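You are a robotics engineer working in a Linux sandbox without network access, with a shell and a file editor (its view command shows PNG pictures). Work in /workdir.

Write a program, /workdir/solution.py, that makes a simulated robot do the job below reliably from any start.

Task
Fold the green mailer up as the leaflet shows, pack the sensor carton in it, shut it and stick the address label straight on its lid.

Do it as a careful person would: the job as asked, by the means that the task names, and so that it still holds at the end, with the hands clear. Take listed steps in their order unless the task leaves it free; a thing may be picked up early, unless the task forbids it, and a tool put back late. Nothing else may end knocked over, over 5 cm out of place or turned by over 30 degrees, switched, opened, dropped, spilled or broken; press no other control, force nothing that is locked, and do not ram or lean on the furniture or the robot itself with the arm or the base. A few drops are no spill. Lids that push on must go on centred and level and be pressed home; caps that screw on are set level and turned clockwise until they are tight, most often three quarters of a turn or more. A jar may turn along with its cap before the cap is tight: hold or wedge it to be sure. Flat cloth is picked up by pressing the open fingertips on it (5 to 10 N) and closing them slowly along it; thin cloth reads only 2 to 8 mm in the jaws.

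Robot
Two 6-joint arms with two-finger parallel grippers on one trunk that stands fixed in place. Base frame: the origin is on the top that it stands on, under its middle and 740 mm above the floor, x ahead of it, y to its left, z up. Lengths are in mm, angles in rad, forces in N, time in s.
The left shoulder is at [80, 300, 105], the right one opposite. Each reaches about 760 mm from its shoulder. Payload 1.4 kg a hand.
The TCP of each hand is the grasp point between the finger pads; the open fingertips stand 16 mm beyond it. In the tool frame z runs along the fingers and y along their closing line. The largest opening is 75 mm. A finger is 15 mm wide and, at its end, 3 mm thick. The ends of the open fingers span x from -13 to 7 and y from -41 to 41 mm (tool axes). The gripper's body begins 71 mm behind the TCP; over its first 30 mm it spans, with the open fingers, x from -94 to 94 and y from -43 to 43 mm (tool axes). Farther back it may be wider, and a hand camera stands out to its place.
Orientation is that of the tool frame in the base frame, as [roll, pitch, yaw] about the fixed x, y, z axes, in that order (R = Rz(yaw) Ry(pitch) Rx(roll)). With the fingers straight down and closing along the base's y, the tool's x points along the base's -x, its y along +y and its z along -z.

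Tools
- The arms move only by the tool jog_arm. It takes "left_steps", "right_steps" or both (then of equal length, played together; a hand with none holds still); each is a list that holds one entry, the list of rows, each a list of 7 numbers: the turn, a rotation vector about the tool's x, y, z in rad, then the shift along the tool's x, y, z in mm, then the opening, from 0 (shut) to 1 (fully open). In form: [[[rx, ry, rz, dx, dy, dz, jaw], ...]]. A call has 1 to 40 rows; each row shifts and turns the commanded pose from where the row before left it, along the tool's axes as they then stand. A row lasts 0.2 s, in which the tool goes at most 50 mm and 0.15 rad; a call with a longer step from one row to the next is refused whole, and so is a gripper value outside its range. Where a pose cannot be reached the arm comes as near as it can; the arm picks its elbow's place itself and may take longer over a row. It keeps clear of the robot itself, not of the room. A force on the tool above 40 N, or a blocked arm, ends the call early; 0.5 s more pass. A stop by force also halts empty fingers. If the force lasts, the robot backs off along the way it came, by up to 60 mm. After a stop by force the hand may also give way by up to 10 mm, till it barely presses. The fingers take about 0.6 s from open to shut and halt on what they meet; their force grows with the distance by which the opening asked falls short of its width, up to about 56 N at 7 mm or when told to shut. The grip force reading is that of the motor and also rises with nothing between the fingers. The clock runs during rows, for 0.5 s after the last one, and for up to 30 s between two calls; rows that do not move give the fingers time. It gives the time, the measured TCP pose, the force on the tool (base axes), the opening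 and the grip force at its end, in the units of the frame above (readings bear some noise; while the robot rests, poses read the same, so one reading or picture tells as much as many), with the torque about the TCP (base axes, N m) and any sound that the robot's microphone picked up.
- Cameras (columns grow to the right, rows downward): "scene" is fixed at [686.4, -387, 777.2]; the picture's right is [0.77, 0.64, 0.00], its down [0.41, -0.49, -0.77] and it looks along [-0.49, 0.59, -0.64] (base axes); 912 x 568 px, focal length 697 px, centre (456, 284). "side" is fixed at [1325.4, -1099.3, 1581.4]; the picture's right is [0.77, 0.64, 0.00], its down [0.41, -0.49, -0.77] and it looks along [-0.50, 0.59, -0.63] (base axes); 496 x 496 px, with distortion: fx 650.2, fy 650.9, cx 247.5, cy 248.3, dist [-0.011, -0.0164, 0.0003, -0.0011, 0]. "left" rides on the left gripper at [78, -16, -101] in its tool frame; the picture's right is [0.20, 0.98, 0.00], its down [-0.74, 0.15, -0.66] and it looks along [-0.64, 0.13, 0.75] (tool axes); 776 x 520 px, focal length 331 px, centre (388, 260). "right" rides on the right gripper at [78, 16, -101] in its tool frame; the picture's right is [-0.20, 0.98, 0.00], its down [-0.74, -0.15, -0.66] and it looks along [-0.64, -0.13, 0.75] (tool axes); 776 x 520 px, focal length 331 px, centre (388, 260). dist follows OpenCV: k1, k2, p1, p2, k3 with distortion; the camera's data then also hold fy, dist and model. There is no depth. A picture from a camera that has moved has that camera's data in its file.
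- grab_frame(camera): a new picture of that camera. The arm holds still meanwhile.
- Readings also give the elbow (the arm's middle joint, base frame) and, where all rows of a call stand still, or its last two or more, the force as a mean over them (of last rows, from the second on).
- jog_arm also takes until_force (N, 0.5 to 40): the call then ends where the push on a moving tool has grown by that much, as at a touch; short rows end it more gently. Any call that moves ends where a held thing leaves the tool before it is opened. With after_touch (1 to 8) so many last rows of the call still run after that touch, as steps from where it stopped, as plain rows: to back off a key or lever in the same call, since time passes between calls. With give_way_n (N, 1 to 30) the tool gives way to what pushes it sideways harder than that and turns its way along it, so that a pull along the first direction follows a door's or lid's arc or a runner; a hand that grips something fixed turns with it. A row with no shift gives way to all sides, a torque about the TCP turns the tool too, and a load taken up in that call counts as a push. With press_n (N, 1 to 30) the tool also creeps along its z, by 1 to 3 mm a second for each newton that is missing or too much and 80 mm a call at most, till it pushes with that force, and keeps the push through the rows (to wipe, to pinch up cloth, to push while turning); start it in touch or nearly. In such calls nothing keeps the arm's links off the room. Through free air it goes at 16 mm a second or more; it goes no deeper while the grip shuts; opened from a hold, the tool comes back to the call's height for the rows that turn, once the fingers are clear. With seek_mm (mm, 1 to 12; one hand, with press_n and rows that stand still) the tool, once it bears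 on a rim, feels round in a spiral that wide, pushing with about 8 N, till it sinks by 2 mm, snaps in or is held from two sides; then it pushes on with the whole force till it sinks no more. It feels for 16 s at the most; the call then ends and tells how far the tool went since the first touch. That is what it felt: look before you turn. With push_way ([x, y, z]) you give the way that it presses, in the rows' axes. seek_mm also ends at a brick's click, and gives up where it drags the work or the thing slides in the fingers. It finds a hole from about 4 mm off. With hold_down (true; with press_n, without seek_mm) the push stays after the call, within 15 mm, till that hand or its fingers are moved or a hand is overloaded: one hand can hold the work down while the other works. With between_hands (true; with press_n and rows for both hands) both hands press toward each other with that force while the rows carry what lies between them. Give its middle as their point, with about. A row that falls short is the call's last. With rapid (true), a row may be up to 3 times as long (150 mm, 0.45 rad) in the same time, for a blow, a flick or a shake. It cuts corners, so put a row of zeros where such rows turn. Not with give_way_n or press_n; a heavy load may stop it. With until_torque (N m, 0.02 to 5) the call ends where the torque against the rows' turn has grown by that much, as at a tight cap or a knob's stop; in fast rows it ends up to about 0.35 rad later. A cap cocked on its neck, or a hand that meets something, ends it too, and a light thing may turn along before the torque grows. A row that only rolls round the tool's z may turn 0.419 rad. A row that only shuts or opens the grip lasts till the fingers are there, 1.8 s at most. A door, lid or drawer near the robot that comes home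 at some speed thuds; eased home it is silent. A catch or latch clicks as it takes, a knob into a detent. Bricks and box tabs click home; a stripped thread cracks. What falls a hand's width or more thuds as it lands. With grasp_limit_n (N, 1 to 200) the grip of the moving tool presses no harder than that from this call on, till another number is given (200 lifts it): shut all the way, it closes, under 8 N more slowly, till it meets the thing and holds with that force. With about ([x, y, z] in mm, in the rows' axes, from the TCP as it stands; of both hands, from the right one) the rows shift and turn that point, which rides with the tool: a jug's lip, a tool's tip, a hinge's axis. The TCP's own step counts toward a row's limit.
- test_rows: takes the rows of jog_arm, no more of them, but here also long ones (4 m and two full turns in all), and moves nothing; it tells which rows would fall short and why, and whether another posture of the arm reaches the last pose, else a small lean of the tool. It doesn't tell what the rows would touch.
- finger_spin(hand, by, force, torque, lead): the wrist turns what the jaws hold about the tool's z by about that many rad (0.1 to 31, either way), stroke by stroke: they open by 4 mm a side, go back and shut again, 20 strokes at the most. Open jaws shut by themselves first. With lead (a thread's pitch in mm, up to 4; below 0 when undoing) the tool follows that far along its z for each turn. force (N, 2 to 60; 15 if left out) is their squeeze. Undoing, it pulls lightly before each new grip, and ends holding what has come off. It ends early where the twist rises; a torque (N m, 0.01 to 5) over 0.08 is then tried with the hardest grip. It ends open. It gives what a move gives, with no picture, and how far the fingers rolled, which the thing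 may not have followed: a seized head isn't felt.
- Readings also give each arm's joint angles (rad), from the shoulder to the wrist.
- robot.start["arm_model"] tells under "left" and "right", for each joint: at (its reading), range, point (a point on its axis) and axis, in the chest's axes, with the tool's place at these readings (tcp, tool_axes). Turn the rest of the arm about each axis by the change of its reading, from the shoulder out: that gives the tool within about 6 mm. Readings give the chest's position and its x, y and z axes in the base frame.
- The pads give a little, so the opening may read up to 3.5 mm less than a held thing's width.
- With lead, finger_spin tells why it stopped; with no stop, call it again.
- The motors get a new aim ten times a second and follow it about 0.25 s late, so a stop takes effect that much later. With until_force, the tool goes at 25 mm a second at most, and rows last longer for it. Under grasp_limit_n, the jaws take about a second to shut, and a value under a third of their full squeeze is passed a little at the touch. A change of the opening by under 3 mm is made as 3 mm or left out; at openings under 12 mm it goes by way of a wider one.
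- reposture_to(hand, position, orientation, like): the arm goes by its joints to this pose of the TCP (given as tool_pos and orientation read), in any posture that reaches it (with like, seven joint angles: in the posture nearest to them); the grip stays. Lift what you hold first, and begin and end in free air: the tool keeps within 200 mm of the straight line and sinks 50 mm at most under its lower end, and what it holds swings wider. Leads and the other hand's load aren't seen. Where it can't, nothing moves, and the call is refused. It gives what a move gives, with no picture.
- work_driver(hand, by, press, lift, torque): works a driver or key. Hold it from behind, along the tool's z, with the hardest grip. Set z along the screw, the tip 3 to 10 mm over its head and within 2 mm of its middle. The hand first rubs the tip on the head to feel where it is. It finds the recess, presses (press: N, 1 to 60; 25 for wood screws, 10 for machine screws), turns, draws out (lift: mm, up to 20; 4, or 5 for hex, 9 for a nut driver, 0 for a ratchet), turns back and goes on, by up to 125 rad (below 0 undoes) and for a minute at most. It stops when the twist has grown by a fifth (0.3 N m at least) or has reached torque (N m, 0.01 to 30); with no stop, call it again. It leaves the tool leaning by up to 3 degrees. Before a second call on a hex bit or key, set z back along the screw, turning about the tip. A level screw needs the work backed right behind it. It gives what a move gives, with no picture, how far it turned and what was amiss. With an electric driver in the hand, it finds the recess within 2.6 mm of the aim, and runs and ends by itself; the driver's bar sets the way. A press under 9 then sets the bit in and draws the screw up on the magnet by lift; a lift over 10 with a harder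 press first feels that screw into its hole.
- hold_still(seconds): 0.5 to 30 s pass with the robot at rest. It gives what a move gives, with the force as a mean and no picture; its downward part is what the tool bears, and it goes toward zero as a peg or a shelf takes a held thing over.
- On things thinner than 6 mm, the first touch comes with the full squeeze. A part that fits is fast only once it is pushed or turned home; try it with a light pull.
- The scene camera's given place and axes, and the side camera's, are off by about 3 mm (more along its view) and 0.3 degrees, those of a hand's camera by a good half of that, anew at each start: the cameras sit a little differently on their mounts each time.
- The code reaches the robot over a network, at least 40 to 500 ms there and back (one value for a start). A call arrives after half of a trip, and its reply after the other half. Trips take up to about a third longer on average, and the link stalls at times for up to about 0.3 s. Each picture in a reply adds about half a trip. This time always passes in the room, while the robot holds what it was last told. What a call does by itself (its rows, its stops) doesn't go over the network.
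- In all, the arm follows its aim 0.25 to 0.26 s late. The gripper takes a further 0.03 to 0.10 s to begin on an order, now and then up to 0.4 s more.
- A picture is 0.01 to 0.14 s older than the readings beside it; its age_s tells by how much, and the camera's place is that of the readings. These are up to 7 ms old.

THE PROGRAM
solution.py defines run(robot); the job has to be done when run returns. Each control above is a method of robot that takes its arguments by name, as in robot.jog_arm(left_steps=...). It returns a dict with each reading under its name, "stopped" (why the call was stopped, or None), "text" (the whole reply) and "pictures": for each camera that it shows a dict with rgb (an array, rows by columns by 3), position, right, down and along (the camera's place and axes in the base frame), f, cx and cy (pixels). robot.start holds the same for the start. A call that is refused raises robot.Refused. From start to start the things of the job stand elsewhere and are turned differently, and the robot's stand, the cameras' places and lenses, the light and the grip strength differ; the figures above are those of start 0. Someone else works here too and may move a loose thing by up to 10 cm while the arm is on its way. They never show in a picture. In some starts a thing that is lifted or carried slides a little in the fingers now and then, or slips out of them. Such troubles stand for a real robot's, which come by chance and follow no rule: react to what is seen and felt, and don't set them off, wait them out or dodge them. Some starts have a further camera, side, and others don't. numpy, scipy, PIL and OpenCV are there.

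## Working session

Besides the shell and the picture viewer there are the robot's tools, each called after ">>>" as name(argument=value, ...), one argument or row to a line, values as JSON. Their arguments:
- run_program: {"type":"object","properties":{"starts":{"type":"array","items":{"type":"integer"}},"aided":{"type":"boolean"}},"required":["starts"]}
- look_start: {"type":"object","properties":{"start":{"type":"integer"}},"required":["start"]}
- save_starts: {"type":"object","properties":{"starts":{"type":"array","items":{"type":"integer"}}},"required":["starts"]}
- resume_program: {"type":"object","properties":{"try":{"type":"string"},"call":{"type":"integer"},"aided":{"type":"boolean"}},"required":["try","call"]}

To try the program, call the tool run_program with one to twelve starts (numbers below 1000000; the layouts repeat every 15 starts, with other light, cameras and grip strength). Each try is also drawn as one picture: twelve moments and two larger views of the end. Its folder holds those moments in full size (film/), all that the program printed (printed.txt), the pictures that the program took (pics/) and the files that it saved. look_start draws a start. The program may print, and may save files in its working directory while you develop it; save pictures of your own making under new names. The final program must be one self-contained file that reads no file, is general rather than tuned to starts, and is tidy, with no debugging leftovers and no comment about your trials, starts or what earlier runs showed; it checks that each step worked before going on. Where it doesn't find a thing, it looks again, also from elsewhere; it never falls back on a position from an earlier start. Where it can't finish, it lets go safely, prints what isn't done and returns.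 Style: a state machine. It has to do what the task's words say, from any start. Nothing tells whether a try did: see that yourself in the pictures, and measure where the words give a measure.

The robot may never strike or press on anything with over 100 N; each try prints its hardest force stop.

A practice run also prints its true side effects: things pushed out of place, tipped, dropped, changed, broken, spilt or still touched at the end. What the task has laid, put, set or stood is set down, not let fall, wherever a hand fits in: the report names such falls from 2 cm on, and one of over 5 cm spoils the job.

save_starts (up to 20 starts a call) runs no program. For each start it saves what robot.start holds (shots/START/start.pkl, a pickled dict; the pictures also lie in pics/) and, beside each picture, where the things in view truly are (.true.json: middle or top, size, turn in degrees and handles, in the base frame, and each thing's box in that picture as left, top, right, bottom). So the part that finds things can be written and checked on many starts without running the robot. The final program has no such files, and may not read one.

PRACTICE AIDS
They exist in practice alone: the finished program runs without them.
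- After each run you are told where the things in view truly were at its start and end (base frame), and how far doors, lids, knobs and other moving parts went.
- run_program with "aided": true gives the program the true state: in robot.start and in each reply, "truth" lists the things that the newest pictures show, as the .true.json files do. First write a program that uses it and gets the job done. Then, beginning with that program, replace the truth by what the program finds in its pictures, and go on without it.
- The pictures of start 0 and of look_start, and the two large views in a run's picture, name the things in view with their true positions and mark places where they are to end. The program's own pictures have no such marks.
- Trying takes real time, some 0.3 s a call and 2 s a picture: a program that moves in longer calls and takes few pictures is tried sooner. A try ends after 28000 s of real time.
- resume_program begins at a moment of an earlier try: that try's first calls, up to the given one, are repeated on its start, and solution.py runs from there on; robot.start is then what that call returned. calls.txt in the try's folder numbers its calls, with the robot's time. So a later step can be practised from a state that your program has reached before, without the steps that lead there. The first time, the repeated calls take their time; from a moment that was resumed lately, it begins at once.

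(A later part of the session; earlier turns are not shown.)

```bash
cd /workdir; cat src/g_job.py; cat src/c_motion.py
```

```text
from f_label import *
from collections import Counter


# ---------------------------------------------------------------- the job

MOST_VISITS = 18    # to one state
MOST_FAILURES = 4   # in one state


class Job(Labeller):
    """The state machine. A state checks how things stand, does one step and names the state that comes next."""

    def survey(self):
        """find the table's edge, the mailer, the carton and the label"""
        self.views = [self.view("scene")]
        self.table_edge = find_table_edge(self.views[0])
        if self.tracker.search_blank(self.views[0]) < 0.35 or not self.tracker.update(self.views):
            raise Failed("did not find the mailer")
        sightings = []
        for what, finder, note in (("the carton", find_carton, self.note_carton),
                                   ("the label", find_label, self.note_label)):
            place, view = self.seek(what, finder, self.views)
            note(place)
            sightings.append((view, finder, note))
        self.floor = 0.0
        self.calibrate(LEFT, 4)
        self.calibrate(RIGHT, 3)
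        for view, finder, note in sightings:
            self.tracker.locate(view)
            place, sure = finder(view)
            if sure:
                note(place)
        return self.lift_front

    def lift_front(self):
        """lift the front wall"""
        if self.tracker.angle("front") > 31:
            return self.turn_round
        places = [across for across in (0, -25, 25, -45, 45) if 16 < self.overhang(across) < 46]
        if places:
            self.pinch_up(places)
        else:
            self.slide((30 - self.overhang(0)) * X)
        return self.lift_front

    def turn_round(self):
        """turn the mailer's front toward the robot"""
        goal = self.aside(1, 30)
        goal[0] = np.clip(240, goal[0] - 50, goal[0] - 42)
        if self.stands_at(goal, (30, 50, 18)):
            return self.stand_front
        self.drag(goal)
        return self.turn_round

    def stand_front(self):
        """fold the front wall"""
        if self.tracker.angle("front") > 70:
            return self.lift_back
        self.fold_front(142, self.aside(1, 30) - 18 * X)
        return self.stand_front

    def held_for(self, side, aside=0):
        """Whether the other hand holds the mailer for work on this side; if not, it takes hold."""
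        holder = WORKER[-side]
        if holder in self.holding:
            return True
        self.take(holder, self.aside(side, aside))
        return False

    def lift_back(self):
        """lift the back wall"""
        self.release()
        if self.tracker.angle("back") > 28:
            return self.stand_back
        place = self.aside(1, 30) - 18 * X
        if self.stands_at(place, (13, 30, 7)):
            self.pin_down(LEFT)
            self.raise_back(RIGHT, 85)
        else:
            self.take(LEFT, place)
        return self.lift_back

    def stand_back(self):
        """fold the back wall"""
        if self.tracker.angle("back") > 70:
            return self.fold_ears
        if self.held_for(1, 30):
            self.fold_back(RIGHT, 146)
        return self.stand_back

    def fold_ears(self):
        """fold the ears in"""
        for side, ear in product(SIDES, ("back ear", "front ear")):
            if self.tracker.angle((ear, side)) < 55:
                if self.held_for(side):
                    self.fold_ear((ear, side), 148)
                return self.fold_ears
        return self.lock_sides

    def lock_sides(self):
        """roll the side walls over and click them home"""
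        for side in (-1, 1):
            if ("inner", side) not in self.tracker.fixed:
                if min(self.tracker.angle((ear, side)) for ear in ("back ear", "front ear")) < 45:
                    return self.fold_ears
                if self.tracker.angle(("outer", side)) < 18:
                    self.tip_over(side, 52)
                elif self.held_for(side):
                    if self.tracker.angle("back") < 74:
                        self.fold_back(WORKER[side], 94)
                    else:
                        self.roll_side(side)
                return self.lock_sides
        self.expect({"front": 89, "back": 90}, 1, 0)
        self.tracker.fixed |= {"front", "back"}
        return self.pack_carton

    def pack_carton(self):
        """pack the carton"""
        if self.holding:
            self.carry_to(self.station(0))
        place, _ = self.seek("the carton", find_carton, self.views)
        if (np.abs(apply(inv(self.tracker.base()), (*place[:2], 0))[:2]) < 30).all():
            return self.fold_flaps
        self.riders.clear()
        self.note_carton(place)
        if not self.stands_at(self.station(0), (25, 25, 12)):
            self.take(LEFT, self.station(0))
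        else:
            self.pack()
        return self.pack_carton

    def fold_flaps(self):
        """fold the lid's flaps and lead them in"""
        self.crease_wings(RIGHT)
        self.lean_lid(LEFT)
        self.shut_lid(RIGHT, self.fold_tuck(RIGHT))
        return self.press_home

    def press_home(self):
        """press the lid home"""
        if self.tracker.angle("lid") > 80 and self.tracker.angle("tuck") > 75:
            self.expect(SHUT, 0.5, 2)
            self.tracker.fixed |= set(SHUT)
            return self.take_label
        self.press_lid()
        return self.press_home

    def take_label(self):
        """take the label from its feeder"""
        self.note_label(self.seek("the label", find_label, self.view_from_above(self.label[:3, 3], (170, 230)))[0])
        self.peel()
        return self.stick_label

    def stick_label(self):
        """stick the label on the lid"""
        amiss = self.offer_label() if self.gap(LEFT) < 5 else None
        if amiss is not None:
            self.lay(amiss)
            return self.press_label
        self.things.pop("label", None)
        return self.take_label if self.label_on_lid() is None else self.press_label

    def press_label(self):
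        """press the label on"""
        self.rub_down()
        return self.check_label

    def check_label(self):
        """find the label straight on the lid"""
        amiss = self.label_on_lid()
        if amiss is None or (np.abs(amiss) > (12, 25, 10)).any():
            raise Failed("the label is not in its place")
        return self.clear_hands

    def clear_hands(self):
        """take the hands away"""
        self.withdraw()

    def withdraw(self):
        """Let go of everything and park the arms."""
        for hand in HANDS:
            if hand not in self.holding and Obstacles(self, hand).room(*self.where(hand)) < 12:
                self.draw_off(hand, max(24, self.gap(hand)), 45)
        self.release()
        for hand in HANDS * 2:
            with suppress(Failed):
                self.park(hand)

    def recover(self):
        """Get clear and see anew how things stand."""
        self.things.pop("label", None)
        self.withdraw()
        self.tracker.loosen("base", [12, 12, 6])
        for name in set(CREASES) - self.tracker.fixed:
            self.tracker.loosen(name, 8 if abs(self.tracker.angle(name)) > 5 else 1)
        for hand in HANDS:
            with suppress(Failed):
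                self.calibrate(hand, 1)

    def work(self):
        state, visits, failures = self.survey, Counter(), Counter()
        while state:
            self.trace_state(state)
            visits[state.__name__] += 1
            if visits[state.__name__] > MOST_VISITS or failures[state.__name__] >= MOST_FAILURES:
                self.withdraw()
                print("Not done: could not %s, nor do what comes after that." % state.__doc__)
                return
            try:
                state = state()
            except (Failed, self.robot.Refused) as trouble:
                print("Trying again to %s: %s." % (state.__doc__, trouble))
                failures[state.__name__] += 1
                self.recover()
        print("Done.")


def run(robot):
    Job(robot).work()
from b_vision import *
from itertools import product


# ---------------------------------------------------------------- moving

class Failed(Exception):
    """A step did not work."""


class Crowded(Failed):
    """The robot wants more room between its arms."""


class Step:
    """A true pose of the tool, its opening, and what it is to exert there (N at `point`, N mm).

    For planning it also tells how the mailer will then stand and which panels may be touched.
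    """

    def __init__(self, pose, gap=0.0, force=(0, 0, 0), point=TIP, torque=(0, 0, 0), frames=None, touch=()):
        self.pose, self.gap, self.frames, self.touch = pose, gap, frames, touch
        self.force, self.point, self.torque, self.beside = force, point, torque, None

    def wrench(self):
        return np.r_[self.force, cross(self.pose[:3, :3] @ self.point, self.force) + self.torque]


def paired(steps):
    """The steps that the two hands make at the same time."""
    for hand in HANDS:
        steps[hand].beside = steps[opposite(hand)]
    return steps


class Obstacles:
    """What one arm has to keep clear of."""

    def __init__(self, cell, hand, frames=None, other=None, skip=()):
        self.cell, self.hand, self.arm = cell, hand, cell.arms[hand]
        frames = cell.tracker.frames() if frames is None else frames
        clouds = [apply(frames[name], panel.cloud) for name, panel in PANELS.items() if name not in skip]
        clouds += [cloud for name, cloud in cell.things.items() if name not in skip]
        self.cloud = np.vstack(clouds)
        name = opposite(hand)
        q, gap = other or (cell.where(name) if name in cell.holding else (cell.parking[name], 0))
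        tool, points, axes = cell.tracker.true_chain(name, q)
        self.other_links = cell.arms[name].links(points, axes)
        self.other_hand = apply(tool, np.vstack([part.cloud for part in cell.arms[name].hand_parts(gap)]))

    def over_table(self, points):
        return np.maximum(points[..., 2] - self.cell.floor, points[..., 0] - self.cell.table_edge - 5).min()

    def clearances(self, q, gap):
        """Room (mm) of the fingertips to the things, of the rest of the arm to them, and to the robot."""
        tool, points, axes = self.cell.tracker.true_chain(self.hand, q)
        parts, links = self.arm.hand_parts(gap), self.arm.links(points, axes)
        local = apply(inv(tool), self.cloud)
        local = np.vstack([local[np.abs(local + 90 * Z).max(1) < 170], 999 * Z])
        rooms = [min(part.distance(local) - CARD / 2, self.over_table(apply(tool, part.cloud))) for part in parts]
        rooms += [min(capsule_distance(self.cloud, *link), self.over_table(link[1]) - link[2]) for link in links[1:]]
        corners = apply(tool, np.vstack([part.corners for part in parts[2:]]))
        spine = np.vstack([a + (b - a) * np.linspace(0, 1, 7)[:, None] for a, b, _ in links[2:4]])
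        local = apply(inv(tool), self.other_hand)
        other = [part.distance(local) for part in parts]
        other += [capsule_distance(self.other_hand, *link) for link in links[2:]]
        other += [min(capsule_distance(corners, *link), capsule_distance(spine, *link) - 50) for link in self.other_links]
        own = [capsule_distance(corners, *capsule) for capsule in MAST + links[:2]]
        own += [capsule_distance(spine, *capsule) - 50 for capsule in MAST]
        own += [(points[5] - points[0]) @ cross(axes[1], Z) - 60, corners[:, 0].min() + 50]
        return min(rooms[:2]), min(rooms[2:]), min(min(own) - 5, (min(other) - self.cell.berth) / 2.5)

    def room(self, q, gap):
        return min(self.clearances(q, gap))

    def route(self, start, goal, gap, wanted=18.0):
        """Joint waypoints from start to goal that keep clear, by growing a tree from each end."""
        reach = vec(400, 400, 350, 220, 220, 110)
        ends = [(q, min(wanted, self.room(q, gap) - 1)) for q in (start, goal)]

        def length(a, b):
            return np.linalg.norm((a - b) * reach, axis=-1)

        def clear_up_to(a, b, widening=0.12):
            last, count = a, int(length(a, b) / 14) + 1
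            for q in a + (b - a) * (np.arange(1, count + 1) / count)[:, None]:
                need = min([wanted] + [least + widening * length(q, end) for end, least in ends])
                if self.room(q, gap) < need:
                    return last, False
                last = q
            return b, True

        def shortened(way):
            result, at = [], 0
            while at < len(way) - 1:
                at = next((i for i in range(len(way) - 1, at + 1, -1) if clear_up_to(way[at], way[i])[1]), at + 1)
                result.append(way[at])
            return result

        def drawn_back(q):
            pose = self.arm.pose(q)
            shifts = [-pose[:3, 2] * 45, 45 * Z, 80 * Z - pose[:3, 2] * 40, -pose[:3, 2] * 110,
                      90 * Y, -90 * Y, -70 * X]
            ends = [self.arm.solve(frame(shift) @ pose) for shift in shifts]
            return [[q]] + [[q, end] for end in ends if self.arm.margin(end) > 0.03 and clear_up_to(q, end, 0.02)[1]]

        if clear_up_to(start, goal)[1]:
            return [goal]
        trees = [drawn_back(start), drawn_back(goal)]
        for first, second in sorted(product(*trees), key=lambda pair: len(pair[0] + pair[1])):
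            if clear_up_to(first[-1], second[-1])[1]:
                return shortened(first + second[::-1])
        random = np.random.default_rng(0)
        low, high = (self.arm.limits + (0.08, -0.08)).T
        for attempt in range(250):
            centre = start + (goal - start) * random.random()
            aim = np.clip(centre + random.standard_normal(6) * (50 + attempt) / reach, low, high)
            ways = []
            for tree in trees if attempt % 2 else trees[::-1]:
                way = tree[length(np.array([way[-1] for way in tree]), aim).argmin()]
                aim, arrived = clear_up_to(way[-1], aim)
                if aim is way[-1]:
                    break
                tree.append(way + [aim])
                ways.append(tree[-1])
            if len(ways) == 2 and arrived:
                first, second = ways if attempt % 2 else ways[::-1]
                return shortened(first + second[-2::-1])
        if wanted > 5:
            return self.route(start, goal, gap, wanted / 2.2)
        raise Failed("found no free way for the %s arm" % self.hand)


BERTHS = (5, 25, 40, 60)  # mm kept from the other arm; the next is tried when the robot wants more


def opposite(hand):
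    return RIGHT if hand == LEFT else LEFT


PARKING = {hand: frame((165, y, 180), attitude(vec(0.1, y / 1900, -1), vec(-1, -y / 250, 0)))
           for hand, y in ((LEFT, 525), (RIGHT, -525))}


class Cell:
    """The robot, moved by true poses, and what is known of the things around it."""

    def __init__(self, robot):
        self.robot, self.readings, self.clicks = robot, robot.start, 0
        self.arms = {hand: Arm(robot.start, hand) for hand in HANDS}
        self.tracker = Tracker(self.arms)
        self.aim = {hand: read_pose(robot.start, hand) for hand in HANDS}
        self.opening = {hand: self.gap(hand) for hand in HANDS}
        self.berth = BERTHS[0]
        self.correction = {hand: np.zeros(3) for hand in HANDS}
        self.table_edge, self.floor = np.inf, LABEL_HEIGHT
        self.things, self.holding, self.adrift = {}, {}, set()
        self.parking = {hand: self.arms[hand].solve(PARKING[hand]) for hand in HANDS}

    def take_in(self, readings):
        self.readings = readings
        self.clicks += readings["text"].count("click")

    def joints(self, hand):
        return read_joints(self.readings, hand)

    def pose(self, hand):
        return self.tracker.true_pose(self.readings, hand)

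    def gap(self, hand):
        return self.readings[hand + "_finger_gap"]

    def where(self, hand):
        return self.joints(hand), self.gap(hand)

    def planned_joints(self, hand, step):
        q = self.arms[hand].solve(step.pose)
        return None if q is None else q - self.tracker[hand, "zero"]

    def rate(self, hand, steps, floor=0.0):
        """The least room (about mm) that these steps (with no hand named: pairs of steps) leave,
        to things, to the robot and to the joints' stops."""
        checked, worst = [], np.inf
        for hand, step in product([hand], steps) if hand else (item for pair in steps for item in pair.items()):
            q = self.planned_joints(hand, step)
            worst = min(worst, np.degrees(self.arms[hand].margin(q)) - 3)
            if worst < floor:
                return -np.inf
            checked.append((hand, q, step))
        for hand, q, step in checked[::-2] + checked[-2::-2]:
            other = step.beside and (self.planned_joints(opposite(hand), step.beside), step.beside.gap)
            tips, rest, robot = Obstacles(self, hand, step.frames, other, step.touch).clearances(q, step.gap)
            worst = min(worst, max(rest + 2, (rest + 8) / 6), robot)
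            if worst < floor:
                return -np.inf
        return worst

    def ranked(self, steps_of, options, count=1, ample=14.0):
        """The best few of options (bonus, hand, details), by the room that `steps_of(*details)` leave plus bonus."""
        found = []
        for bonus, hand, details in sorted(options, key=lambda option: -option[0]):
            bar = found[-1][0] if len(found) == count else -np.inf
            if ample + bonus > bar:
                score = bonus + min(ample, self.rate(hand, steps_of(*details), max(0.0, bar - bonus)))
                if score > bar:
                    found = sorted(found + [(score, hand, details)], key=lambda plan: -plan[0])[:count]
        return found

    def choose(self, what, steps_of, options):
        for _, hand, details in self.ranked(steps_of, options):
            return hand, details
        raise Failed("found no room to " + what)

    def aims(self, hand, steps):
        """The poses to command for these steps: soft joints need a lead to exert a force."""
        arm, result = self.arms[hand], []
        for step in steps:
            q = self.tracker.joints_for(hand, frame(self.correction[hand]) @ step.pose)
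            if q is None:
                raise Failed("the %s arm can't reach a pose" % hand)
            lead = arm.jacobian(q)[1].T @ step.wrench() / 1000 / SERVO_STIFFNESS
            result.append((arm.pose(np.clip(q + lead, *(arm.limits + (0.01, -0.01)).T)), step.gap))
        return result

    def as_rows(self, hand, aims):
        moves = [inv(before) @ pose for (before, _), (pose, _) in zip([(self.aim[hand], 0), *aims], aims)]
        return {hand + "_steps": [[np.r_[logv(move[:3, :3]), move[:3, 3], np.clip(gap / 75, 0, 1)].tolist()
                                   for move, (_, gap) in zip(moves, aims)]]}

    def passes(self, hand, aims):
        """Ask the robot whether it would let the hand go through these aims beside the other arm."""
        if opposite(hand) not in self.holding and self.parked(opposite(hand)):
            return True
        rows = self.as_rows(hand, aims[::-1 - len(aims) // 40][::-1])
        return "other arm" not in self.robot.test_rows(**rows)["text"]

    def play(self, aims, pace, turn=0.14, **options):
        """Run through the aims of one hand or both, by at most `pace` mm a row. False if it was stopped."""
        rows, last = {hand: [] for hand in aims}, {hand: (self.aim[hand], self.opening[hand]) for hand in aims}
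        for index in range(max(map(len, aims.values()))):
            goals = {hand: way[min(index, len(way) - 1)] for hand, way in aims.items()}
            moves = [inv(last[hand][0]) @ goal[0] for hand, goal in goals.items()]
            count = int(max(max(np.linalg.norm(M[:3, 3]) / pace, np.linalg.norm(logv(M[:3, :3])) / turn)
                            for M in moves)) + 1
            for hand, (pose, gap) in goals.items():
                before = last[hand][1] if min(last[hand][1], gap) > 12 else gap
                rows[hand] += [(blend(last[hand][0], pose, t), before * (1 - t) + gap * t)
                               for t in np.arange(1, count + 1) / count]
            last = goals
        for first in range(0, len(rows[hand]), 40):
            call = {}
            for hand in aims:
                part = rows[hand][first:first + 40]
                call.update(self.as_rows(hand, part))
                self.aim[hand], self.opening[hand] = part[-1]
            self.take_in(self.robot.jog_arm(**call, **options))
            astray = [hand for hand in aims
                      if self.readings["stopped"] or hand + " hand out of reach" in self.readings["text"]]
            for hand in astray:
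                self.aim[hand] = read_pose(self.readings, hand)
                self.adrift.add(hand)
            if astray:
                return False
        return True

    def anchor(self, hand):
        """After a stop the robot's aim is known only roughly: set it anew, in free air."""
        if hand in self.adrift:
            aim = self.aim[hand]
            self.take_in(self.robot.reposture_to(
                hand=hand, position=aim[:3, 3].tolist(), like=self.readings[hand + "_joint angles"],
                orientation=Rotation.from_matrix(aim[:3, :3]).as_euler("xyz").tolist()))
            self.adrift.discard(hand)

    def move(self, hand, steps, pace=15, **options):
        return self.play({hand: self.aims(hand, steps)}, pace, **options)

    def trim(self, hand, step, axes=np.eye(3), times=2):
        """Correct this and the following commands by what the fingertips miss of a step, along the given axes."""
        for _ in range(times):
            miss = axes.T @ axes @ (apply(step.pose, TIP) - apply(self.pose(hand), TIP))
            if np.linalg.norm(miss) < 1.2:
                break
            miss *= min(1, 15 / np.linalg.norm(miss))
            self.correction[hand] += miss
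            self.play({hand: [(frame(miss) @ self.aim[hand], self.opening[hand])]}, 10)

    def bear(self, hand, force):
        """Make the fingertips exert a further force where they are."""
        arm = self.arms[hand]
        q = arm.solve(self.aim[hand])
        lead = arm.jacobian(q)[1].T @ Step(self.aim[hand], force=force).wrench() / 1000 / SERVO_STIFFNESS
        self.play({hand: [(arm.pose(q + lead), self.opening[hand])]}, 10)

    def hold_down(self, hand, force, gap):
        """Press down until released; the fingers then open to `gap`."""
        self.holding[hand] = self.aim[hand], gap
        self.bear(hand, -force * Z)

    def release(self):
        while self.holding:
            hand, (unloaded, gap) = self.holding.popitem()
            self.play({hand: [(unloaded, self.opening[hand])]}, 10)
            self.draw_off(hand, gap, 45)

    def draw_off(self, hand, gap, distance):
        """Open the fingers where they are and draw them back."""
        self.opening[hand], aim = gap, self.aim[hand]
        self.play({hand: [(aim, gap)] * 3 + [(aim @ frame(-distance * Z), gap)]}, 15)

    def set_gap(self, hand, gap, **options):
        self.opening[hand] = gap
        return self.play({hand: [(self.aim[hand], gap)]}, 1, **options)

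    def way_to(self, hand, pose, gap):
        """Aims that lead through free air to a pose."""
        arm, start = self.arms[hand], self.joints(hand)
        goal = self.tracker.joints_for(hand, pose)
        if goal is None:
            raise Failed("the %s arm can't reach a pose" % hand)
        obstacles = Obstacles(self, hand, other=self.where(opposite(hand)))
        for wanted in (18, 28, 40):
            way, aims = [start] + obstacles.route(start, goal, max(gap, self.gap(hand)), wanted), []
            for a, b in zip(way, way[1:]):
                count = int(np.abs((b - a) * (1.2, 1.2, 1, 1, 1, 1)).max() / 0.11) + 1
                aims += [(arm.pose(a + (b - a) * t), gap) for t in np.arange(1, count + 1) / count]
            if self.passes(hand, aims):
                return aims
        raise Crowded("the %s arm can't get past the other one" % hand)

    def travel(self, hand, pose, gap=0.0):
        """Go to a pose; where the robot falls short on the way, go on from there."""
        for _ in range(3):
            aims = self.way_to(hand, pose, gap)
            self.correction[hand][:] = 0
            if self.play({hand: aims}, 48, 0.148):
                return self.anchor(hand)
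            if self.readings["stopped"]:
                break
        raise Failed("the %s arm did not get through" % hand)

    def parked(self, hand):
        return np.abs(self.joints(hand) - self.parking[hand]).max() < 0.15

    def park(self, hand):
        if hand not in self.holding and not self.parked(hand):
            self.travel(hand, PARKING[hand])

    def wait(self, seconds):
        self.take_in(self.robot.hold_still(seconds=seconds))
```

```bash
cd /workdir/dev; cat dj.py exp.py h.py; cat rolls.py tr.sh sm.sh
```

```text
from h import *
import d_fold,e_pack,f_label,g_job,traceback,copy,builtins
from g_job import *
class Prox(Proxy):
    def __getattr__(s,n):
        f=Proxy.__getattr__(s,n)
        def g(**a):
            r=f(**a)
            if n=='grab_frame': s.log[-1]['pic']={k:v for k,v in s.log[-1]['pic'].items() if k!='rgb'}
            return r
        return g
def rel(p,name):
    t=p.truth.get(name)
    if not t: return ''
    b=p.base(); return f"{name.split()[1]} {apply(inv(level(b)),t['centre'])} yaw {(t['yaw']-b[2]+180)%360-180:.0f} tilt {t['tilt']} z {t.get('foot_top_z')}"
class Dev:
    resume=None; stop=None
    def trace(s,tag,h=None,d=None):
        if d is not None: tag+=' '+''.join(str(d).replace('np.float64','').replace('array','').replace('np.','').replace('.,',',').split())[:70]
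        if h: T=inv(s.tracker.base())@s.pose(h); print(f"  {tag} {h[0]} {apply(T,TIP)} F{vec(*s.readings[h+'_contact_force']).round()} gap {s.gap(h):.1f}/{s.readings[h+'_gripper_force']:.0f}",end=' ')
        else: print(' ',tag,end=' ')
        if s.robot.dry or not s.robot.truth: print()
        else: s.robot.ang()
    def trace_state(s,state):
        p=s.robot; name=state.__name__
        if s.resume: return
        print(f"== {name} call {p.calls} t {s.readings['t']:.0f} cpu {time.process_time():.0f}",*([rel(p,'sensor carton')] if name in('pack_carton','fold_flaps','clear_hands') and p.truth else []),*([rel(p,'address label')] if name in('press_label','check_label','clear_hands') and p.truth else []),flush=True)
        if not p.dry:
            d={k:v for k,v in s.__dict__.items() if k not in('robot','readings','arms','views','cks','stop','resume')}
            s.cks[p.calls]=pickle.dumps(dict(d=d,state=name,model=p.start['arm_model'],truth=p.truth,r={k:v for k,v in s.readings.items() if k!='pictures'}))
        if name==s.stop: raise Stop()
    def survey(s):
        """find the table's edge, the mailer, the carton and the label"""
        if s.resume: name,s.resume=s.resume,None; return getattr(s,name)
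        r=super().survey(); T=s.robot.truth
        if T and not s.robot.dry: print('  edge',s.table_edge,'carton err',s.carton[:2]-T['sensor carton']['centre'][:2],'label err',s.label[:2,3]-T['address label']['centre'][:2] if 'address label' in T else '?')
        return r
    def seek(s,what,finder,views):
        k=len(s.robot.log); place,v=super().seek(what,finder,views); t=s.robot.truth.get({'the carton':'sensor carton','the label':'address label'}[what])
        print('  found',what,v.camera,'pics',k,len(s.robot.log),place,'true',t and (t['centre'],t['yaw'])); return place,v
    def look(s,*hands,**kw):
        p=s.robot; k=len(p.log); before=pickle.dumps((s.tracker.x,s.tracker.P,s.tracker.fixed,{**s.things},{**s.riders},kw)); t0=time.process_time()
        try: super().look(*hands,**kw)
        finally:
            p.log[k]['before']=before; p.log[k]['n']=len(hands)+1; m=s.tracker.matched; out=''
            if p.truth:
                e={n:s.tracker.angle(n)-a for n,a in p.angles().items() if not(n in s.tracker.fixed and n[0] in('top','inner'))}; d=s.tracker['base']-p.base(); d[2]=(d[2]+180)%360-180
                out=' '.join([f'err {d}',*[f'{ab(n)}{x:+.0f}' for n,x in e.items() if abs(x)>2.5],*[f'[{ab(n)}={s.tracker.angle(n):.0f}]' for n in CREASES if n not in e and n not in s.tracker.fixed and abs(s.tracker.angle(n))>2.5]])+(' BAD' if np.abs(d).max()>7 or max(map(abs,e.values()),default=0)>9 else '')
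            else: out=f"{s.tracker['base']} "+' '.join(f'{ab(n)}={s.tracker.angle(n):.0f}' for n in CREASES if n not in s.tracker.fixed and abs(s.tracker.angle(n))>2.5)
            print('   look',k,''.join(c[0] for c in hands),f'{m[:,1].sum()}/{len(m)} {time.process_time()-t0:.0f}s',out,flush=True)
    def choose(s,what,steps_of,options):
        try: return super().choose(what,steps_of,options)
        except Failed:
            import prim; prim.explain(s,steps_of,options); raise
class Stop(Exception): pass
class J(Dev,Job): pass
def checkpoints(run): return {k:pickle.loads(v) for k,v in pickle.load(open(glob.glob(f'/workdir/runs/{run}*/cks.pkl')[0],'rb')).items()}
def restore(robot,run,call,cls):
    k=checkpoints(run)[call]
    if getattr(robot,'dry',0) is True: robot.load(k['r'],k['model'],k['d']['aim'])
    p=Prox(robot,k['model'],call); p.truth={**k['truth'],**({} if p.dry else p.truth)}; p.start={**k['r'],**p.start}; p.r=p.start
    c=cls(p); c.__dict__.update(k['d']); c.tracker.arms=c.arms; c.resume=k['state']; return c
def main(robot,resume=None,stop=None,cls=J,go=None):
    c=restore(robot,*resume,cls) if resume else cls(Prox(robot)); c.cks={}; c.stop=stop; out=sys.stdout
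    if not c.robot.dry: sys.stdout=open('trace.txt','w',buffering=1)
    try: go(c) if go else c.work()
    except Stop: pass
    except Exception: traceback.print_exc(file=sys.stdout)
    finally:
        sys.stdout=out; c.robot.save()
        if not c.robot.dry: pickle.dump(c.cks,open('cks.pkl','wb')); print(*[l for l in open('trace.txt') if l.startswith(('Done','Not done','Trying','Traceback'))][-4:])
def auto(robot,*runs,**kw):
    """fresh run, or resume from the checkpoint of one of these runs that matches robot.start"""
    st=robot.start
    if st['t']<1: return main(robot,**kw)
    def d(k): return abs(k['r']['t']-st['t'])/200+sum(np.abs(np.array(k['r'][h+'_joint angles'])-st[h+'_joint angles']).sum() for h in HANDS)
    e,run,call=min((d(k),run,call) for run in runs for call,k in checkpoints(run).items())
    print('resumes',run,call,round(e,3)); main(robot,resume=(run,call),**kw)
from dj import *
def run(robot): auto(robot,'057_start0')
"""development harness: logging proxy, checkpoints, truth"""
import sys,os,pickle,glob,json,time
sys.path.insert(0,'/workdir/src')
from c_motion import *
np.set_printoptions(precision=1,suppress=True,linewidth=200)
TN={'front wall':'front','back wall':'back','lid':'lid','tuck flap':'tuck'}
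for s_,w in ((1,'right'),(-1,'left')):
    TN.update({w+' front ear':('front ear',s_),w+' back ear':('back ear',s_),w+' outer wall':('outer',s_),w+' wall top':('top',s_),w+' inner wall':('inner',s_),w+' lid wing':('wing',s_)})
def ab(n): return n[:2].upper() if isinstance(n,str) else ''.join(w[0] for w in n[0].split())+'+-'[n[1]<0]
class Proxy:
    def __init__(s,robot,model=None,calls=0):
        s.robot=robot; s.start=dict(robot.start); s.calls=calls; s.log=[]; s.truth={}; s.Refused=getattr(robot,'Refused',Exception); s.r=s.start; s.dry=getattr(robot,'dry',False) is True; s.tag=''
        if model: s.start['arm_model']=model
        s.note(s.start)
    def note(s,r):
        for t in r.get('truth') or []: s.truth[t['name'].replace('green mailer','').strip()]=t
    def __getattr__(s,n):
        def f(**a):
            r=getattr(s.robot,n)(**a); s.calls+=1; s.note(r)
            if n=='grab_frame': s.log.append(dict(tag=s.tag,cam=a['camera'],pic=r['pictures'][a['camera']],r={k:v for k,v in s.r.items() if k not in('pictures','text')},truth=list(s.truth.values()),call=s.calls))
            elif n!='test_rows':
                s.r=r; x=[l for l in r['text'].split('\n') if l and not l.startswith(('t:','left_','right_','chest','left joints','right joints','stops so far'))]
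                if x or r['stopped']: print('  TEXT',s.calls,r['stopped'],[l[:160] for l in x if l!=r['stopped']])
            return r
        return f
    def save(s):
        if not s.dry: pickle.dump(s.log,open('log.pkl','wb'))
    def angles(s): return {TN[n]:t['now'] for n,t in s.truth.items() if n in TN}
    def base(s): t=s.truth['']; return vec(t['centre'][0],t['centre'][1],(t['yaw']-90+180)%360-180)
    def done(s,n):
        A=s.angles(); ok=lambda k:A.get(('outer',k),0)>88 and A.get(('top',k),0)+A.get(('inner',k),0)>176
        return (ok(1) and ok(-1)) if n in('front','back') else not isinstance(n,str) and n[0]!='wing' and ok(n[1])
    def ang(s,*tag):
        print(*tag,' '.join(f"{ab(n)}={a:.0f}" for n,a in s.angles().items() if abs(a)>1.5 and not s.done(n)),'|',s.base(),s.truth['']['tilt'],'c%d'%s.calls,flush=True)
def adopt(c):
    """put the truth into the tracker"""
    p=c.robot; t=c.tracker
    if p.dry and getattr(c,'adopted',0): return
    c.adopted=1; b=p.base(); d=b-t['base']; d[2]=(d[2]+180)%360-180
    if abs(d[2])>90: b[2]+=180; d[2]=(d[2]+360)%360-180
    if np.abs(d).max()>1.5: t.reset('base',b,[1,1,.6])
    for n,a in p.angles().items(): t.reset(n,a,1 if abs(a)>1 else .2)
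def see(c,*cams,tag=''):
    c.robot.tag=tag
    for cam in cams:
        v=c.view(cam)
        if not c.robot.dry: m=sum(c.tracker.update(v,3).values()); c.robot.log[-1]['tracker']=(c.tracker.x.copy(),c.tracker.P.copy()); print('  see',cam[0],m,end='')
    print()
def checkpoint(c,name):
    p=c.robot
    if p.dry: return
    d={k:v for k,v in c.__dict__.items() if k not in('robot','readings','arms','tracker')}
    pickle.dump(dict(d=d,x=c.tracker.x,P=c.tracker.P,calls=p.calls,model=p.start['arm_model'],truth=p.truth,r={k:v for k,v in c.readings.items() if k!='pictures'}),open(f'ck_{name}.pkl','wb')); print('CHECKPOINT',name,p.calls)
def begin(robot,ck=None,start=None,calls=0,cls=None):
    cls=cls or Cell
    if ck:
        k=pickle.load(open(glob.glob('/workdir/runs/%s*/ck_%s.pkl'%ck)[0],'rb'))
        if getattr(robot,'dry',0) is True: robot.load(k['r'],k['model'],k['d']['aim'])
        p=Proxy(robot,k['model'],k['calls']); p.truth={**k['truth'],**({} if p.dry else p.truth)}; p.start={**k['r'],**p.start}; p.r=p.start
        c=cls(p); c.__dict__.update(k['d']); c.tracker.x,c.tracker.P=k['x'],k['P']; return c,p
    p=Proxy(robot,pickle.load(open(f'/workdir/shots/{start%15}/start.pkl','rb'))['arm_model'] if start is not None else None,calls); return cls(p),p
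def show(c,h,tag='',pt=TIP):
    T=inv(c.tracker.base())@c.pose(h); print(' ',tag,h[0],apply(T,pt),'z',T[:3,2].round(2).tolist(),'F',vec(*c.readings[h+'_contact_force']),'gap',c.gap(h),'grip',c.readings[h+'_gripper_force'])
import sys,re,glob
for d in sorted(glob.glob(f'/workdir/runs/{sys.argv[1]}_start*')):
    L=open(d+'/trace.txt').read().split('\n'); out=[];on=False
    for l in L:
        if re.match(r'\s+roll up a side \(',l): on=True; s=[re.search(r'\(\((.*?)\) (\w)',l)[0][2:24]]
        elif on and l.startswith('=='): on=False; out.append(' '.join(s))
        elif on:
            m=re.match(r'\s+(creased|rolled|shut|down) \w \[(.*?)\] F\[(.*?)\] gap (\S+?)/(\d+)',l)
            if m:
                p=[round(float(x)) for x in m[2].split()]; F=[round(float(x)) for x in m[3].split()]
                if m[1] in('rolled','creased'): s.append(m[1][0]+'/'.join(re.findall(r'[ti][+-]=(-?\d+)',l))+'B'+''.join(re.findall(r'BA=(\d+)',l)))
                elif m[1]=='shut': s.append(f'S{p[2]}g{m[4]}')
                else: s.append(f'{F[2]}@{p[2]}')
            elif 'TEXT' in l: s.append('C'*l.count('click') or '!')
    for o in out[:3]: print(d.split('start')[1],o[:170])
#!/bin/bash
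# tr.sh 056_1 [from call] [lines] [drop pattern]
f=/workdir/runs/${1/_/_start}/trace.txt
awk -v c=${2:-0} '/^== /{if($4>=c)on=1} on' $f | sed -e 's/np.float64//g' -e 's/\([0-9]\)\.[0-9]\{4,\}/\1/g' -e 's/  */ /g' -e 's/\[ /[/g' -e 's/\([0-9]\)\.\([] ]\)/\1\2/g' -e 's/ t [0-9]* cpu [0-9]*//' -e 's/\([0-9]\)\.[0-9]/\1/g' -e 's/-0\([] ]\)/0\1/g' -e 's/ 0 c[0-9]*$//' | grep -Pv "^ look \d+ \w* ?\d+/\d+ \ds err \[[-0-9 ]*\]( \[\S*\])*$|${4:-^ around|^ take|^ gripped}" | cut -c1-170 | head -${3:-60}
#!/bin/bash
# summary of a batch
for d in $(ls -d /workdir/runs/$1_start*); do echo "${d##*start} $(grep '^==' $d/trace.txt | tail -1 | sed 's/  */ /g' | cut -c4-125)"; grep -E '^(Trying|Not|Traceback)' $d/trace.txt | cut -c1-130 | uniq -c | sed 's/  */ /g'; done
```

```bash
cd /workdir/dev; python3 rolls.py 060; echo; python3 rolls.py 061; grep -n "roll_step" -A22 /workdir/bak/02/d_fold.py | sed -n 1,75p
```

```text
0 22,10,20,-1),35) l r81/78B83 S27g8.3 11@26 19@25 27@21 CC 26@13
0 27,10,13,1),25) r r98/55B88 S28g17.8 12@27 20@27 26@22 31@20 ! 1@26 S26g15.5 14@26 22@25 28@20 34@19
0 27,10,13,1),25) r r113B88 S50g38.1 27@44 33@43 S50g29.8 28@45 33@42
1 27,10,13,-1),25) l r68/91B82 S26g8.4 11@25 15@24 22@22 23@7 CC S18g8.4 5@18 13@17 21@16 28@12 32@9
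1 27,10,13,-1),25) l rB88 S29g8.4 8@28 15@28 24@27 20@11 25@2 S24g8.7 6@23 14@23 23@22 27@18 31@15
1 27,10,13,-1),25) l rB88 S29g8.7 9@28 16@28 24@27 22@13 26@2 S25g8.7 5@24 13@24 22@23 27@18 32@16
11 27,0,13,-1),25) l r64/95B82 S26g8.4 9@25 15@24 20@20 20@5 S20g8.4 6@19 13@18 21@17 24@13 CC 27@0
11 17,10,28,1),35) r r99/57B88 S28g18.9 11@27 20@26 26@21 28@16 ! 2@7 ! S9g8.4 5@7
11 17,20,28,1),45) r rB S29g8.6 7@28 15@27 22@26 ! 1@19 10@18 S22g8.6 6@20 14@19 21@18 26@12 30@9
2 27,0,13,-1),25) l r64/94B82 S26g8.5 9@25 18@25 27@24 32@19 S20g8.3 7@20 16@19 23@19 27@13 32@7
2 27,10,13,-1),25) l r7/109B91 S36g56.6 14@34 22@33 ! 6@6 S27g52.9 0@22 5@16 7@5
3 22,20,20,-1),35) l r90/67B84 S27g8.5 12@26 20@25 CC 24@20
3 27,10,13,1),25) r r98/57B88 S27g8.5 14@27 19@26 CC 25@23
4 27,10,13,-1),35) l r90/64B84 S28g8.4 10@26 18@26 CC 24@23
4 17,20,28,1),35) r r99/59B88 S29g8.7 13@27 17@26 CC 23@20
5 22,20,20,-1),35) l r63/96B82 S25g8.4 10@24 17@23 20@17 22@6 S20g8.4 5@19 15@18 22@18 26@12 28@1
5 22,20,20,-1),25) l r8/108B92 S37g56.7 14@32 13@5 S9g54.2 4@6
5 27,10,13,-1),25) l r44/66B91 S60g0.0 26@54 30@51 30@44 22@19 24@11 S29g0.0 9@23 8@6
6 27,10,13,-1),25) l r66/92B82 S25g8.4 9@24 17@24 22@22 22@8 S21g8.4 8@21 13@20 22@19 26@15 CC 27@1
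6 22,10,20,1),25) r r98/58B88 S27g9.5 11@26 19@25 26@23 32@19 S20g8.4 9@19 16@18 21@16 26@10 CC 31@8
7 22,20,20,-1),35) l r77/80B82 S29g8.5 11@28 18@27 23@21 CC 21@4
7 22,20,20,1),35) r r98/58B88 S28g8.5 12@26 CC 18@24
8 22,20,20,-1),35) l r81/76B83 S28g8.4 12@27 19@26 24@22 CC 23@6
8 22,20,20,1),25) r r98/57B88 S28g14.0 12@27 20@25 CC 24@20

100 22,20,20,-1),35) l c81/70B82 r86/76B83 S20g8.8 11@20 18@18 24@14 30@12 r102/64B82 S11g8.8 8@10 14@9 21@8 26@2 r101/64B82 S20g8.8 10@19 17@18 25@17 30@12
100 27,10,13,-1),25) l c110/9B80 r118/44B83 S20g8.3 9@18 16@18 24@16 26@8 r114/51B83 S11g8.7 7@10 14@8 20@8 r112/50B82 S21g8.3 7@20 15@19 22@18 27@13 34@12
100 27,10,13,-1),25) l c114/2B80 r112/3B92 S25g55.4 r114/2B92 S23g55.3 r117B92 S18g53.6
101 27,0,13,-1),25) l c65/85B82 r59/102B82 S19g8.8 10@18 18@17 25@15 28@6 r53/112B82 S12g9.0 3@10 13@8 19@7 r52/112B82 S21g8.8 12@19 16@18 24@17 29@12
101 22,20,20,-1),25) l c16/104B81 ! r44/118B84 S19g8.6 10@17 19@16 23@12 24@-1 r51/117B84 S16g9.5 ! 8@14 ! 8@14 ! 8@13 ! 8@13 ! 7@13 ! ! r49/118B82 S24g9.0 5@23 ! 7@22 ! 6@22
101 22,20,20,-1),25) l c17/99B80 r4/116B84 S49g10.8 16@13 22@8 25@0 r49/121B85 S8g8.8 r44/121B83 S20g8.6 3@17 10@14 17@13 24@12 30@6
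102 22,20,20,-1),25) l c77/36B81 r76/87B82 S20g8.6 11@18 20@18 25@14 29@9 r64/102B82 S10g8.9 3@8 r63/101B82 S21g8.9 10@19 18@18 25@17 30@12
102 27,10,13,-1),25) l c3/112B79 r120B85 S44g35.1 r44/123B85 S7g9.1 r45/120B83 S19g8.9 4@18 11@16 20@15 27@13 33@8
102 27,10,13,-1),25) l c3/113B79 r46/120B83 S5g8.6 r48/117B83 S7g9.3 r45/118B82 S19g8.9 2@18 12@16 18@15 24@14 32@8
104 22,20,20,-1),25) l c91/62B82 r107/56B82 S20g8.5 9@19 16@18 19@10 23@4 r113/53B82 S13g9.5 5@11 14@9 21@8 r114/52B82 S21g9.2 9@18 16@17 25@16 28@11
104 22,20,20,-1),25) l c102/17B81 ! r120/42B83 S21g8.5 8@20 15@18 18@9 24@5 r111/54B82 S14g9.0 5@12 13@9 21@8 r109/54B81 S21g9.0 8@19 17@18 21@17 27@11 31@6
106 27,10,13,-1),25) l c69/81B82 r73/90B82 S21g8.6 10@20 18@19 26@17 CC 25@4
106 22,20,20,1),25) r c90/30B88 r98/62B88 S24g8.7 13@23 21@22 27@16 CC 25@0
107 27,0,13,-1),25) l c57/67B76 ! r48/108B78 S30g8.4 16@29 21@23 22@10 26@1 ! r52/113B81 S10g8.7 4@9 11@8 20@8 r50/115B81 S18g8.7 4@17 14@15 22@15 25@11 33@9
107 22,20,20,-1),25) l c12/98B77 r11/100B78 S56g22.0 ! r50/113B79 S12g10.6 ! 17@12 ! 16@12 ! 16@12 ! 16@12 ! 17@12 ! ! ! ! r50/113B81 S4g9.5 !
110 27,10,13,-1),35) l c78/63B82 r78/87B82 S20g8.7 11@20 19@19 25@17 31@13 r65/101B82 S11g8.7 6@10 14@10 21@9 27@5 r65/97B82 S20g8.7 12@20 18@19 27@19 30@13
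110 27,10,13,-1),25) l c14/106B80 r59/103B84 S20g8.4 10@20 16@19 19@13 24@6 rB83 S12g9.0 8@11 14@11 21@10 28@6 ! rB83 S22g9.3 6@20 14@18 21@17 27@14 33@9
110 27,10,13,-1),25) l c23/94B82 ! r53/116B85 S7g8.4 r55/113B85 S7g9.0 r51/114B82 S19g8.7 3@19 12@17 20@17 26@14 31@10
99 22,20,20,-1),25) l c71/52B81 r76/86B82 S20g8.7 10@19 20@19 24@15 25@2 rB83 S13g9.4 4@12 13@10 20@10 26@6 ! rB83 S22g12.1 6@21 16@20 24@19 28@15 33@12
99 22,20,20,-1),25) l c17/102B82 r59/105B83 S20g8.5 12@19 18@19 23@17 24@2 r60/106B82 S11g9.1 7@10 16@10 23@10 27@5 ! r60/107B82 S21g10.7 4@21 12@16 21@16 27@12 32@10
99 22,20,20,-1),25) l c12/105B82 r3/118B86 S6g8.5 r46/118B85 S6g9.6 ! ! r46/122B83 S26g9.9 7@25 11@18 19@16 27@12 34@10
563:    def roll_step(self, side, hold, outer, curl, reach, pitch, gap, push):
564-        """The upper fingertip is on the inner wall, `reach` from its crease, and pushes it with `push` N."""
565-        along, first, last, flip = hold
566-        lean = np.interp(outer + curl, (45, 125), (first, last))
567-        frames = self.posed({("outer", side): outer, ("top", side): curl, ("inner", side): curl, "lid": -LID_BACK})
568-        fingers = vec(0, -side * cos(pitch), -sin(pitch)) * cos(lean) - X * sin(lean)
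569-        closing = flip * vec(0, -side * sin(pitch), cos(pitch))
570-        R = self.tracker.base()[:3, :3] @ np.array([cross(closing, fingers), closing, fingers]).T
571-        upper = TIP + flip * Y * (gap / 2 + np.interp(curl, (20, 60), (3, 0)))
572-        wall = frames["inner", side]
573-        pose = placed(apply(wall, (along, side * (153 + reach), -7 * sin(lean))), R, upper)
574-        touch = [(name, side) for name in ("outer", "top", "inner")]
575-        return Step(pose, gap, push * wall[:3, 2], upper, frames=frames, touch=touch)
576-
577:    def roll_steps(self, side, hold, low):
578-        rest = self.tracker.angle(("outer", side))
579-        stages = [(rest, 0, 42, low, 14, 0), (max(rest, 45), 3, 40, low, 20, 1.5), (68, 8, 38, low, 45, 2),
580-                  (90, 14, 37, low + 4, 66, 3), (90, 30, 36, 48, 66, 4), (90, 45, 36, 58, 56, 4),
581-                  (90, 60, 34, 70, 42, 3), (90, 72, 33, 82, 30, 1.5), (90, 82, 34, 90, 26, 0)]
582:        steps = [self.roll_step(side, hold, *stage) for stage in stages]
583-        under = frame(-9 * Z) @ steps[0].pose
584-        away = frame(self.tracker.base()[:3, 1] * side * 34) @ under
585-        return [Step(away, 14), Step(under, 14, touch=steps[0].touch)] + steps
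586-
587-    def roll_side(self, side):
588-        hand = WORKER[side]
589-        options = [(-abs(last - first) / 8 - low / 6, hand, ((along, first, last, flip), low))
590-                   for (along, last), first, flip, low
591-                   in product(((27, 13), (22, 20), (17, 28)), (-10, 0, 10, 20), SIDES, (25, 35, 45))]
592:        hand, details = self.approach("roll up a side", partial(self.roll_steps, side), options)
593:        steps = self.roll_steps(side, *details)
594-        self.move(hand, steps, 8)
595-        self.trim(hand, steps[-1])
596-        self.trace("rolled", hand)
597-        self.set_gap(hand, 0, grasp_limit_n=200)
598-        self.trace("shut", hand)
599-        clicks, unloaded = self.readings["text"].count("click"), self.aim[hand]
600-        self.set_gap(hand, 0, grasp_limit_n=16)
601-        for _ in range(5):
602-            if clicks < 2 and apply(self.pose(hand), TIP)[2] > 7:
603-                self.bear(hand, -8 * Z)
604-                self.trace("down", hand)
605-                clicks += self.readings["text"].count("click")
606-        self.play({hand: [(frame((self.pose(hand) - unloaded)[2, 3] * Z) @ unloaded, 0)]}, 8)
607-        self.draw_off(hand, 24, 75)
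608-        self.play({hand: [(frame(self.tracker.base()[:3, 1] * side * 80) @ self.aim[hand], 24)]}, 20)
609-        self.expect({(name, side): angle for name, angle in (LOCKED if clicks else SPRUNG).items()}, 3, 3)
610-        if clicks:
611-            self.tracker.fixed |= {(name, side) for name in LOCKED}
612-        self.look(hand)
```

```bash
cd /workdir; sed -n '/^class Panel/,$p' src/a_geom.py; grep -n "HALF_\|^WALL\|^CARD\|^TIP" src/a_geom.py | head -8
```

```text
class Panel:
    """One stiff panel of the blank; it folds upward about its crease."""

    def __init__(self, parent, crease, outward, corners, cut):
        self.parent = parent
        self.crease = vec(*crease, CARD / 2)
        self.outward = vec(*outward, 0)
        self.axis = np.cross(self.outward, Z)
        self.corners = np.array(corners, float)
        self.length = ((self.corners - crease) @ outward).max()
        self.stiffness = 0.031 * np.ptp(self.corners @ self.axis[:2])  # N mm / degree
        hull = cv2.convexHull(self.corners.astype(np.float32))[:, 0].astype(float)
        edges = np.roll(hull, -1, 0) - hull
        inward = np.c_[-edges[:, 1], edges[:, 0]] / np.linalg.norm(edges, axis=1)[:, None]
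        self.fence = inward, (inward * hull).sum(1)
        low, high = hull.min(0), hull.max(0)
        grid = cuboid(np.arange(low[0], high[0], 12), np.arange(low[1], high[1], 12), [0])[:, :2]
        rim = [a + e * t for a, e in zip(hull, edges) for t in np.arange(0, 1, 7 / np.linalg.norm(e))]
        cloud = np.vstack([grid[self.depth_inside(grid) > 4], rim])
        self.cloud = np.c_[cloud, np.full(len(cloud), CARD / 2)]
        self.faces = [np.c_[hull, np.full(len(hull), z)] for z in (0, CARD)]
        self.slab = np.vstack(self.faces)
        cuts, outline = self.along([np.array(line, float) for line in cut]), self.along([np.vstack([hull, hull[0]])])
        if len(cuts):
            outline = outline[cKDTree(cuts[:, :3]).query(outline[:, :3])[0] > 4]
        self.spots, self.normals = np.hsplit(np.vstack([cuts, outline]), 2)
        self.cut = np.arange(len(self.spots)) < len(cuts)

    def along(self, lines):
        """Spots on these lines of the panel's rim, each followed by its outward normal."""
        rows = [np.zeros((0, 6))]
        for a, b in (pair for line in lines for pair in zip(line, line[1:])):
            count, normal = int(np.linalg.norm(b - a) / 4), unit((b - a)[::-1] * (1, -1))
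            normal *= np.sign(normal @ (a - self.corners.mean(0)))
            rows += [np.r_[a + (b - a) * (i + 0.5) / count, 0, normal, 0] for i in range(count)]
        return np.vstack(rows)

    def depth_inside(self, xy):
        return (xy @ self.fence[0].T - self.fence[1]).min(-1)


def make_panels():
    def both(half):
        return half + [(u, -v) for u, v in half[::-1]]

    def each(*lines):
        return [[(u, s * v) for u, v in line] for line in lines for s in SIDES]

    tuck = [(-225, 73.3), (-258, 72.6), (-267.4, 69.2), (-273.2, 63), (-276.5, 55)]
    panels = {
        "base": Panel(None, (0, 0), (1, 0), both([(-56.5, 88), (56.5, 88)]),
                      each([(19, 80.0), (41, 80.0)], [(-19, 80.0), (-41, 80.0)])),
        "front": Panel("base", (56.5, 0), (1, 0), both([(56.5, 85), (114.5, 85)]),
                       each([(114.5, 12), (114.5, 84)])),
        "back": Panel("base", (-56.5, 0), (-1, 0), both([(-56.5, 85), (-115, 85)]), []),
        "lid": Panel("back", (-115, 0), (-1, 0), both([(-115, 77), (-225, 77)]), []),
        "tuck": Panel("lid", (-225, 0), (-1, 0), both(tuck), [both(tuck)]),
    }
    for s in SIDES:
        def side(points):
            return [(u, s * v) for u, v in points]

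        for wall, f in (("front", 1), ("back", -1)):
            ear = side([(f * u, v) for u, v in
                        [(112.5, 85), (111, 113), (97, 138), (63.5, 138), (60.5, 135), (60, 85)]])
            panels[wall + " ear", s] = Panel(wall, (0, s * 85), (0, s), ear, [ear])
        outer = side([(58.2, 88), (58.2, 146.4), (-58.2, 146.4), (-58.2, 88)])
        panels["outer", s] = Panel("base", (0, s * 88), (0, s), outer, [outer[:2], outer[2:]])
        panels["top", s] = Panel(("outer", s), (0, s * 146.4), (0, s),
                                 side([(54, 146.4), (54, 153), (-54, 153), (-54, 146.4)]), [])
        inner = side([(54, 153), (51.1, 209.6), (-51.1, 209.6), (-54, 153)])
        panels["inner", s] = Panel(("top", s), (0, s * 153), (0, s), inner,
                                   [side([(54, 153), (51.1, 209.6), (41, 209.6)]), side([(19, 209.6), (-19, 209.6)]),
                                    side([(-41, 209.6), (-51.1, 209.6), (-54, 153)])])
        wing = side([(-218.3, 77), (-201.3, 126.7), (-164, 126.7), (-155, 121.5), (-142.6, 113), (-128.8, 101),
                     (-118.6, 85.3), (-117, 77)])
        panels["wing", s] = Panel("lid", (0, s * 77), (0, s), wing, [wing[:-1]])
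    return panels


PANELS = make_panels()
CREASES = list(PANELS)[1:]


def hangs_on(name, crease):
    return name is not None and (name == crease or hangs_on(PANELS[name].parent, crease))


CARRIES = {crease: np.array([hangs_on(name, crease) for name in PANELS]) for crease in CREASES}


def panel_frames(base, angles):
    """For each panel the motion that takes it from the flat blank to where it is."""
    frames = {"base": base}
    for name in CREASES:
        panel = PANELS[name]
        frames[name] = frames[panel.parent] @ turn_about(panel.crease, panel.axis, angles[name])
    return frames


def panels_hit(frames, eye, points):
    """For each panel, how far along the rays from `eye` (1 = at `points`) it is met; inf for a miss."""
    hits = []
    for name, T in frames.items():
        start, rays = apply(inv(T), eye), T[:3, :3].T @ (points - eye).T
        face = CARD if start[2] > CARD / 2 else 0.0
        t = (face - start[2]) / np.where(np.abs(rays[2]) < 1e-9, 1e-9, rays[2])
        inward, limits = PANELS[name].fence
        inside = (inward @ (start[:2, None] + rays[:2] * t) > limits[:, None]).all(0)
        hits.append(np.where(inside & (t > 0), t, np.inf))
    return np.array(hits)
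106:TIP = vec(-3, 0, 16)                           # middle of the fingertips, tool frame
232:CARD = 3.0
233:HALF_DEPTH, HALF_WIDTH = 56.5, 88.0
234:WALL = 58.0
```

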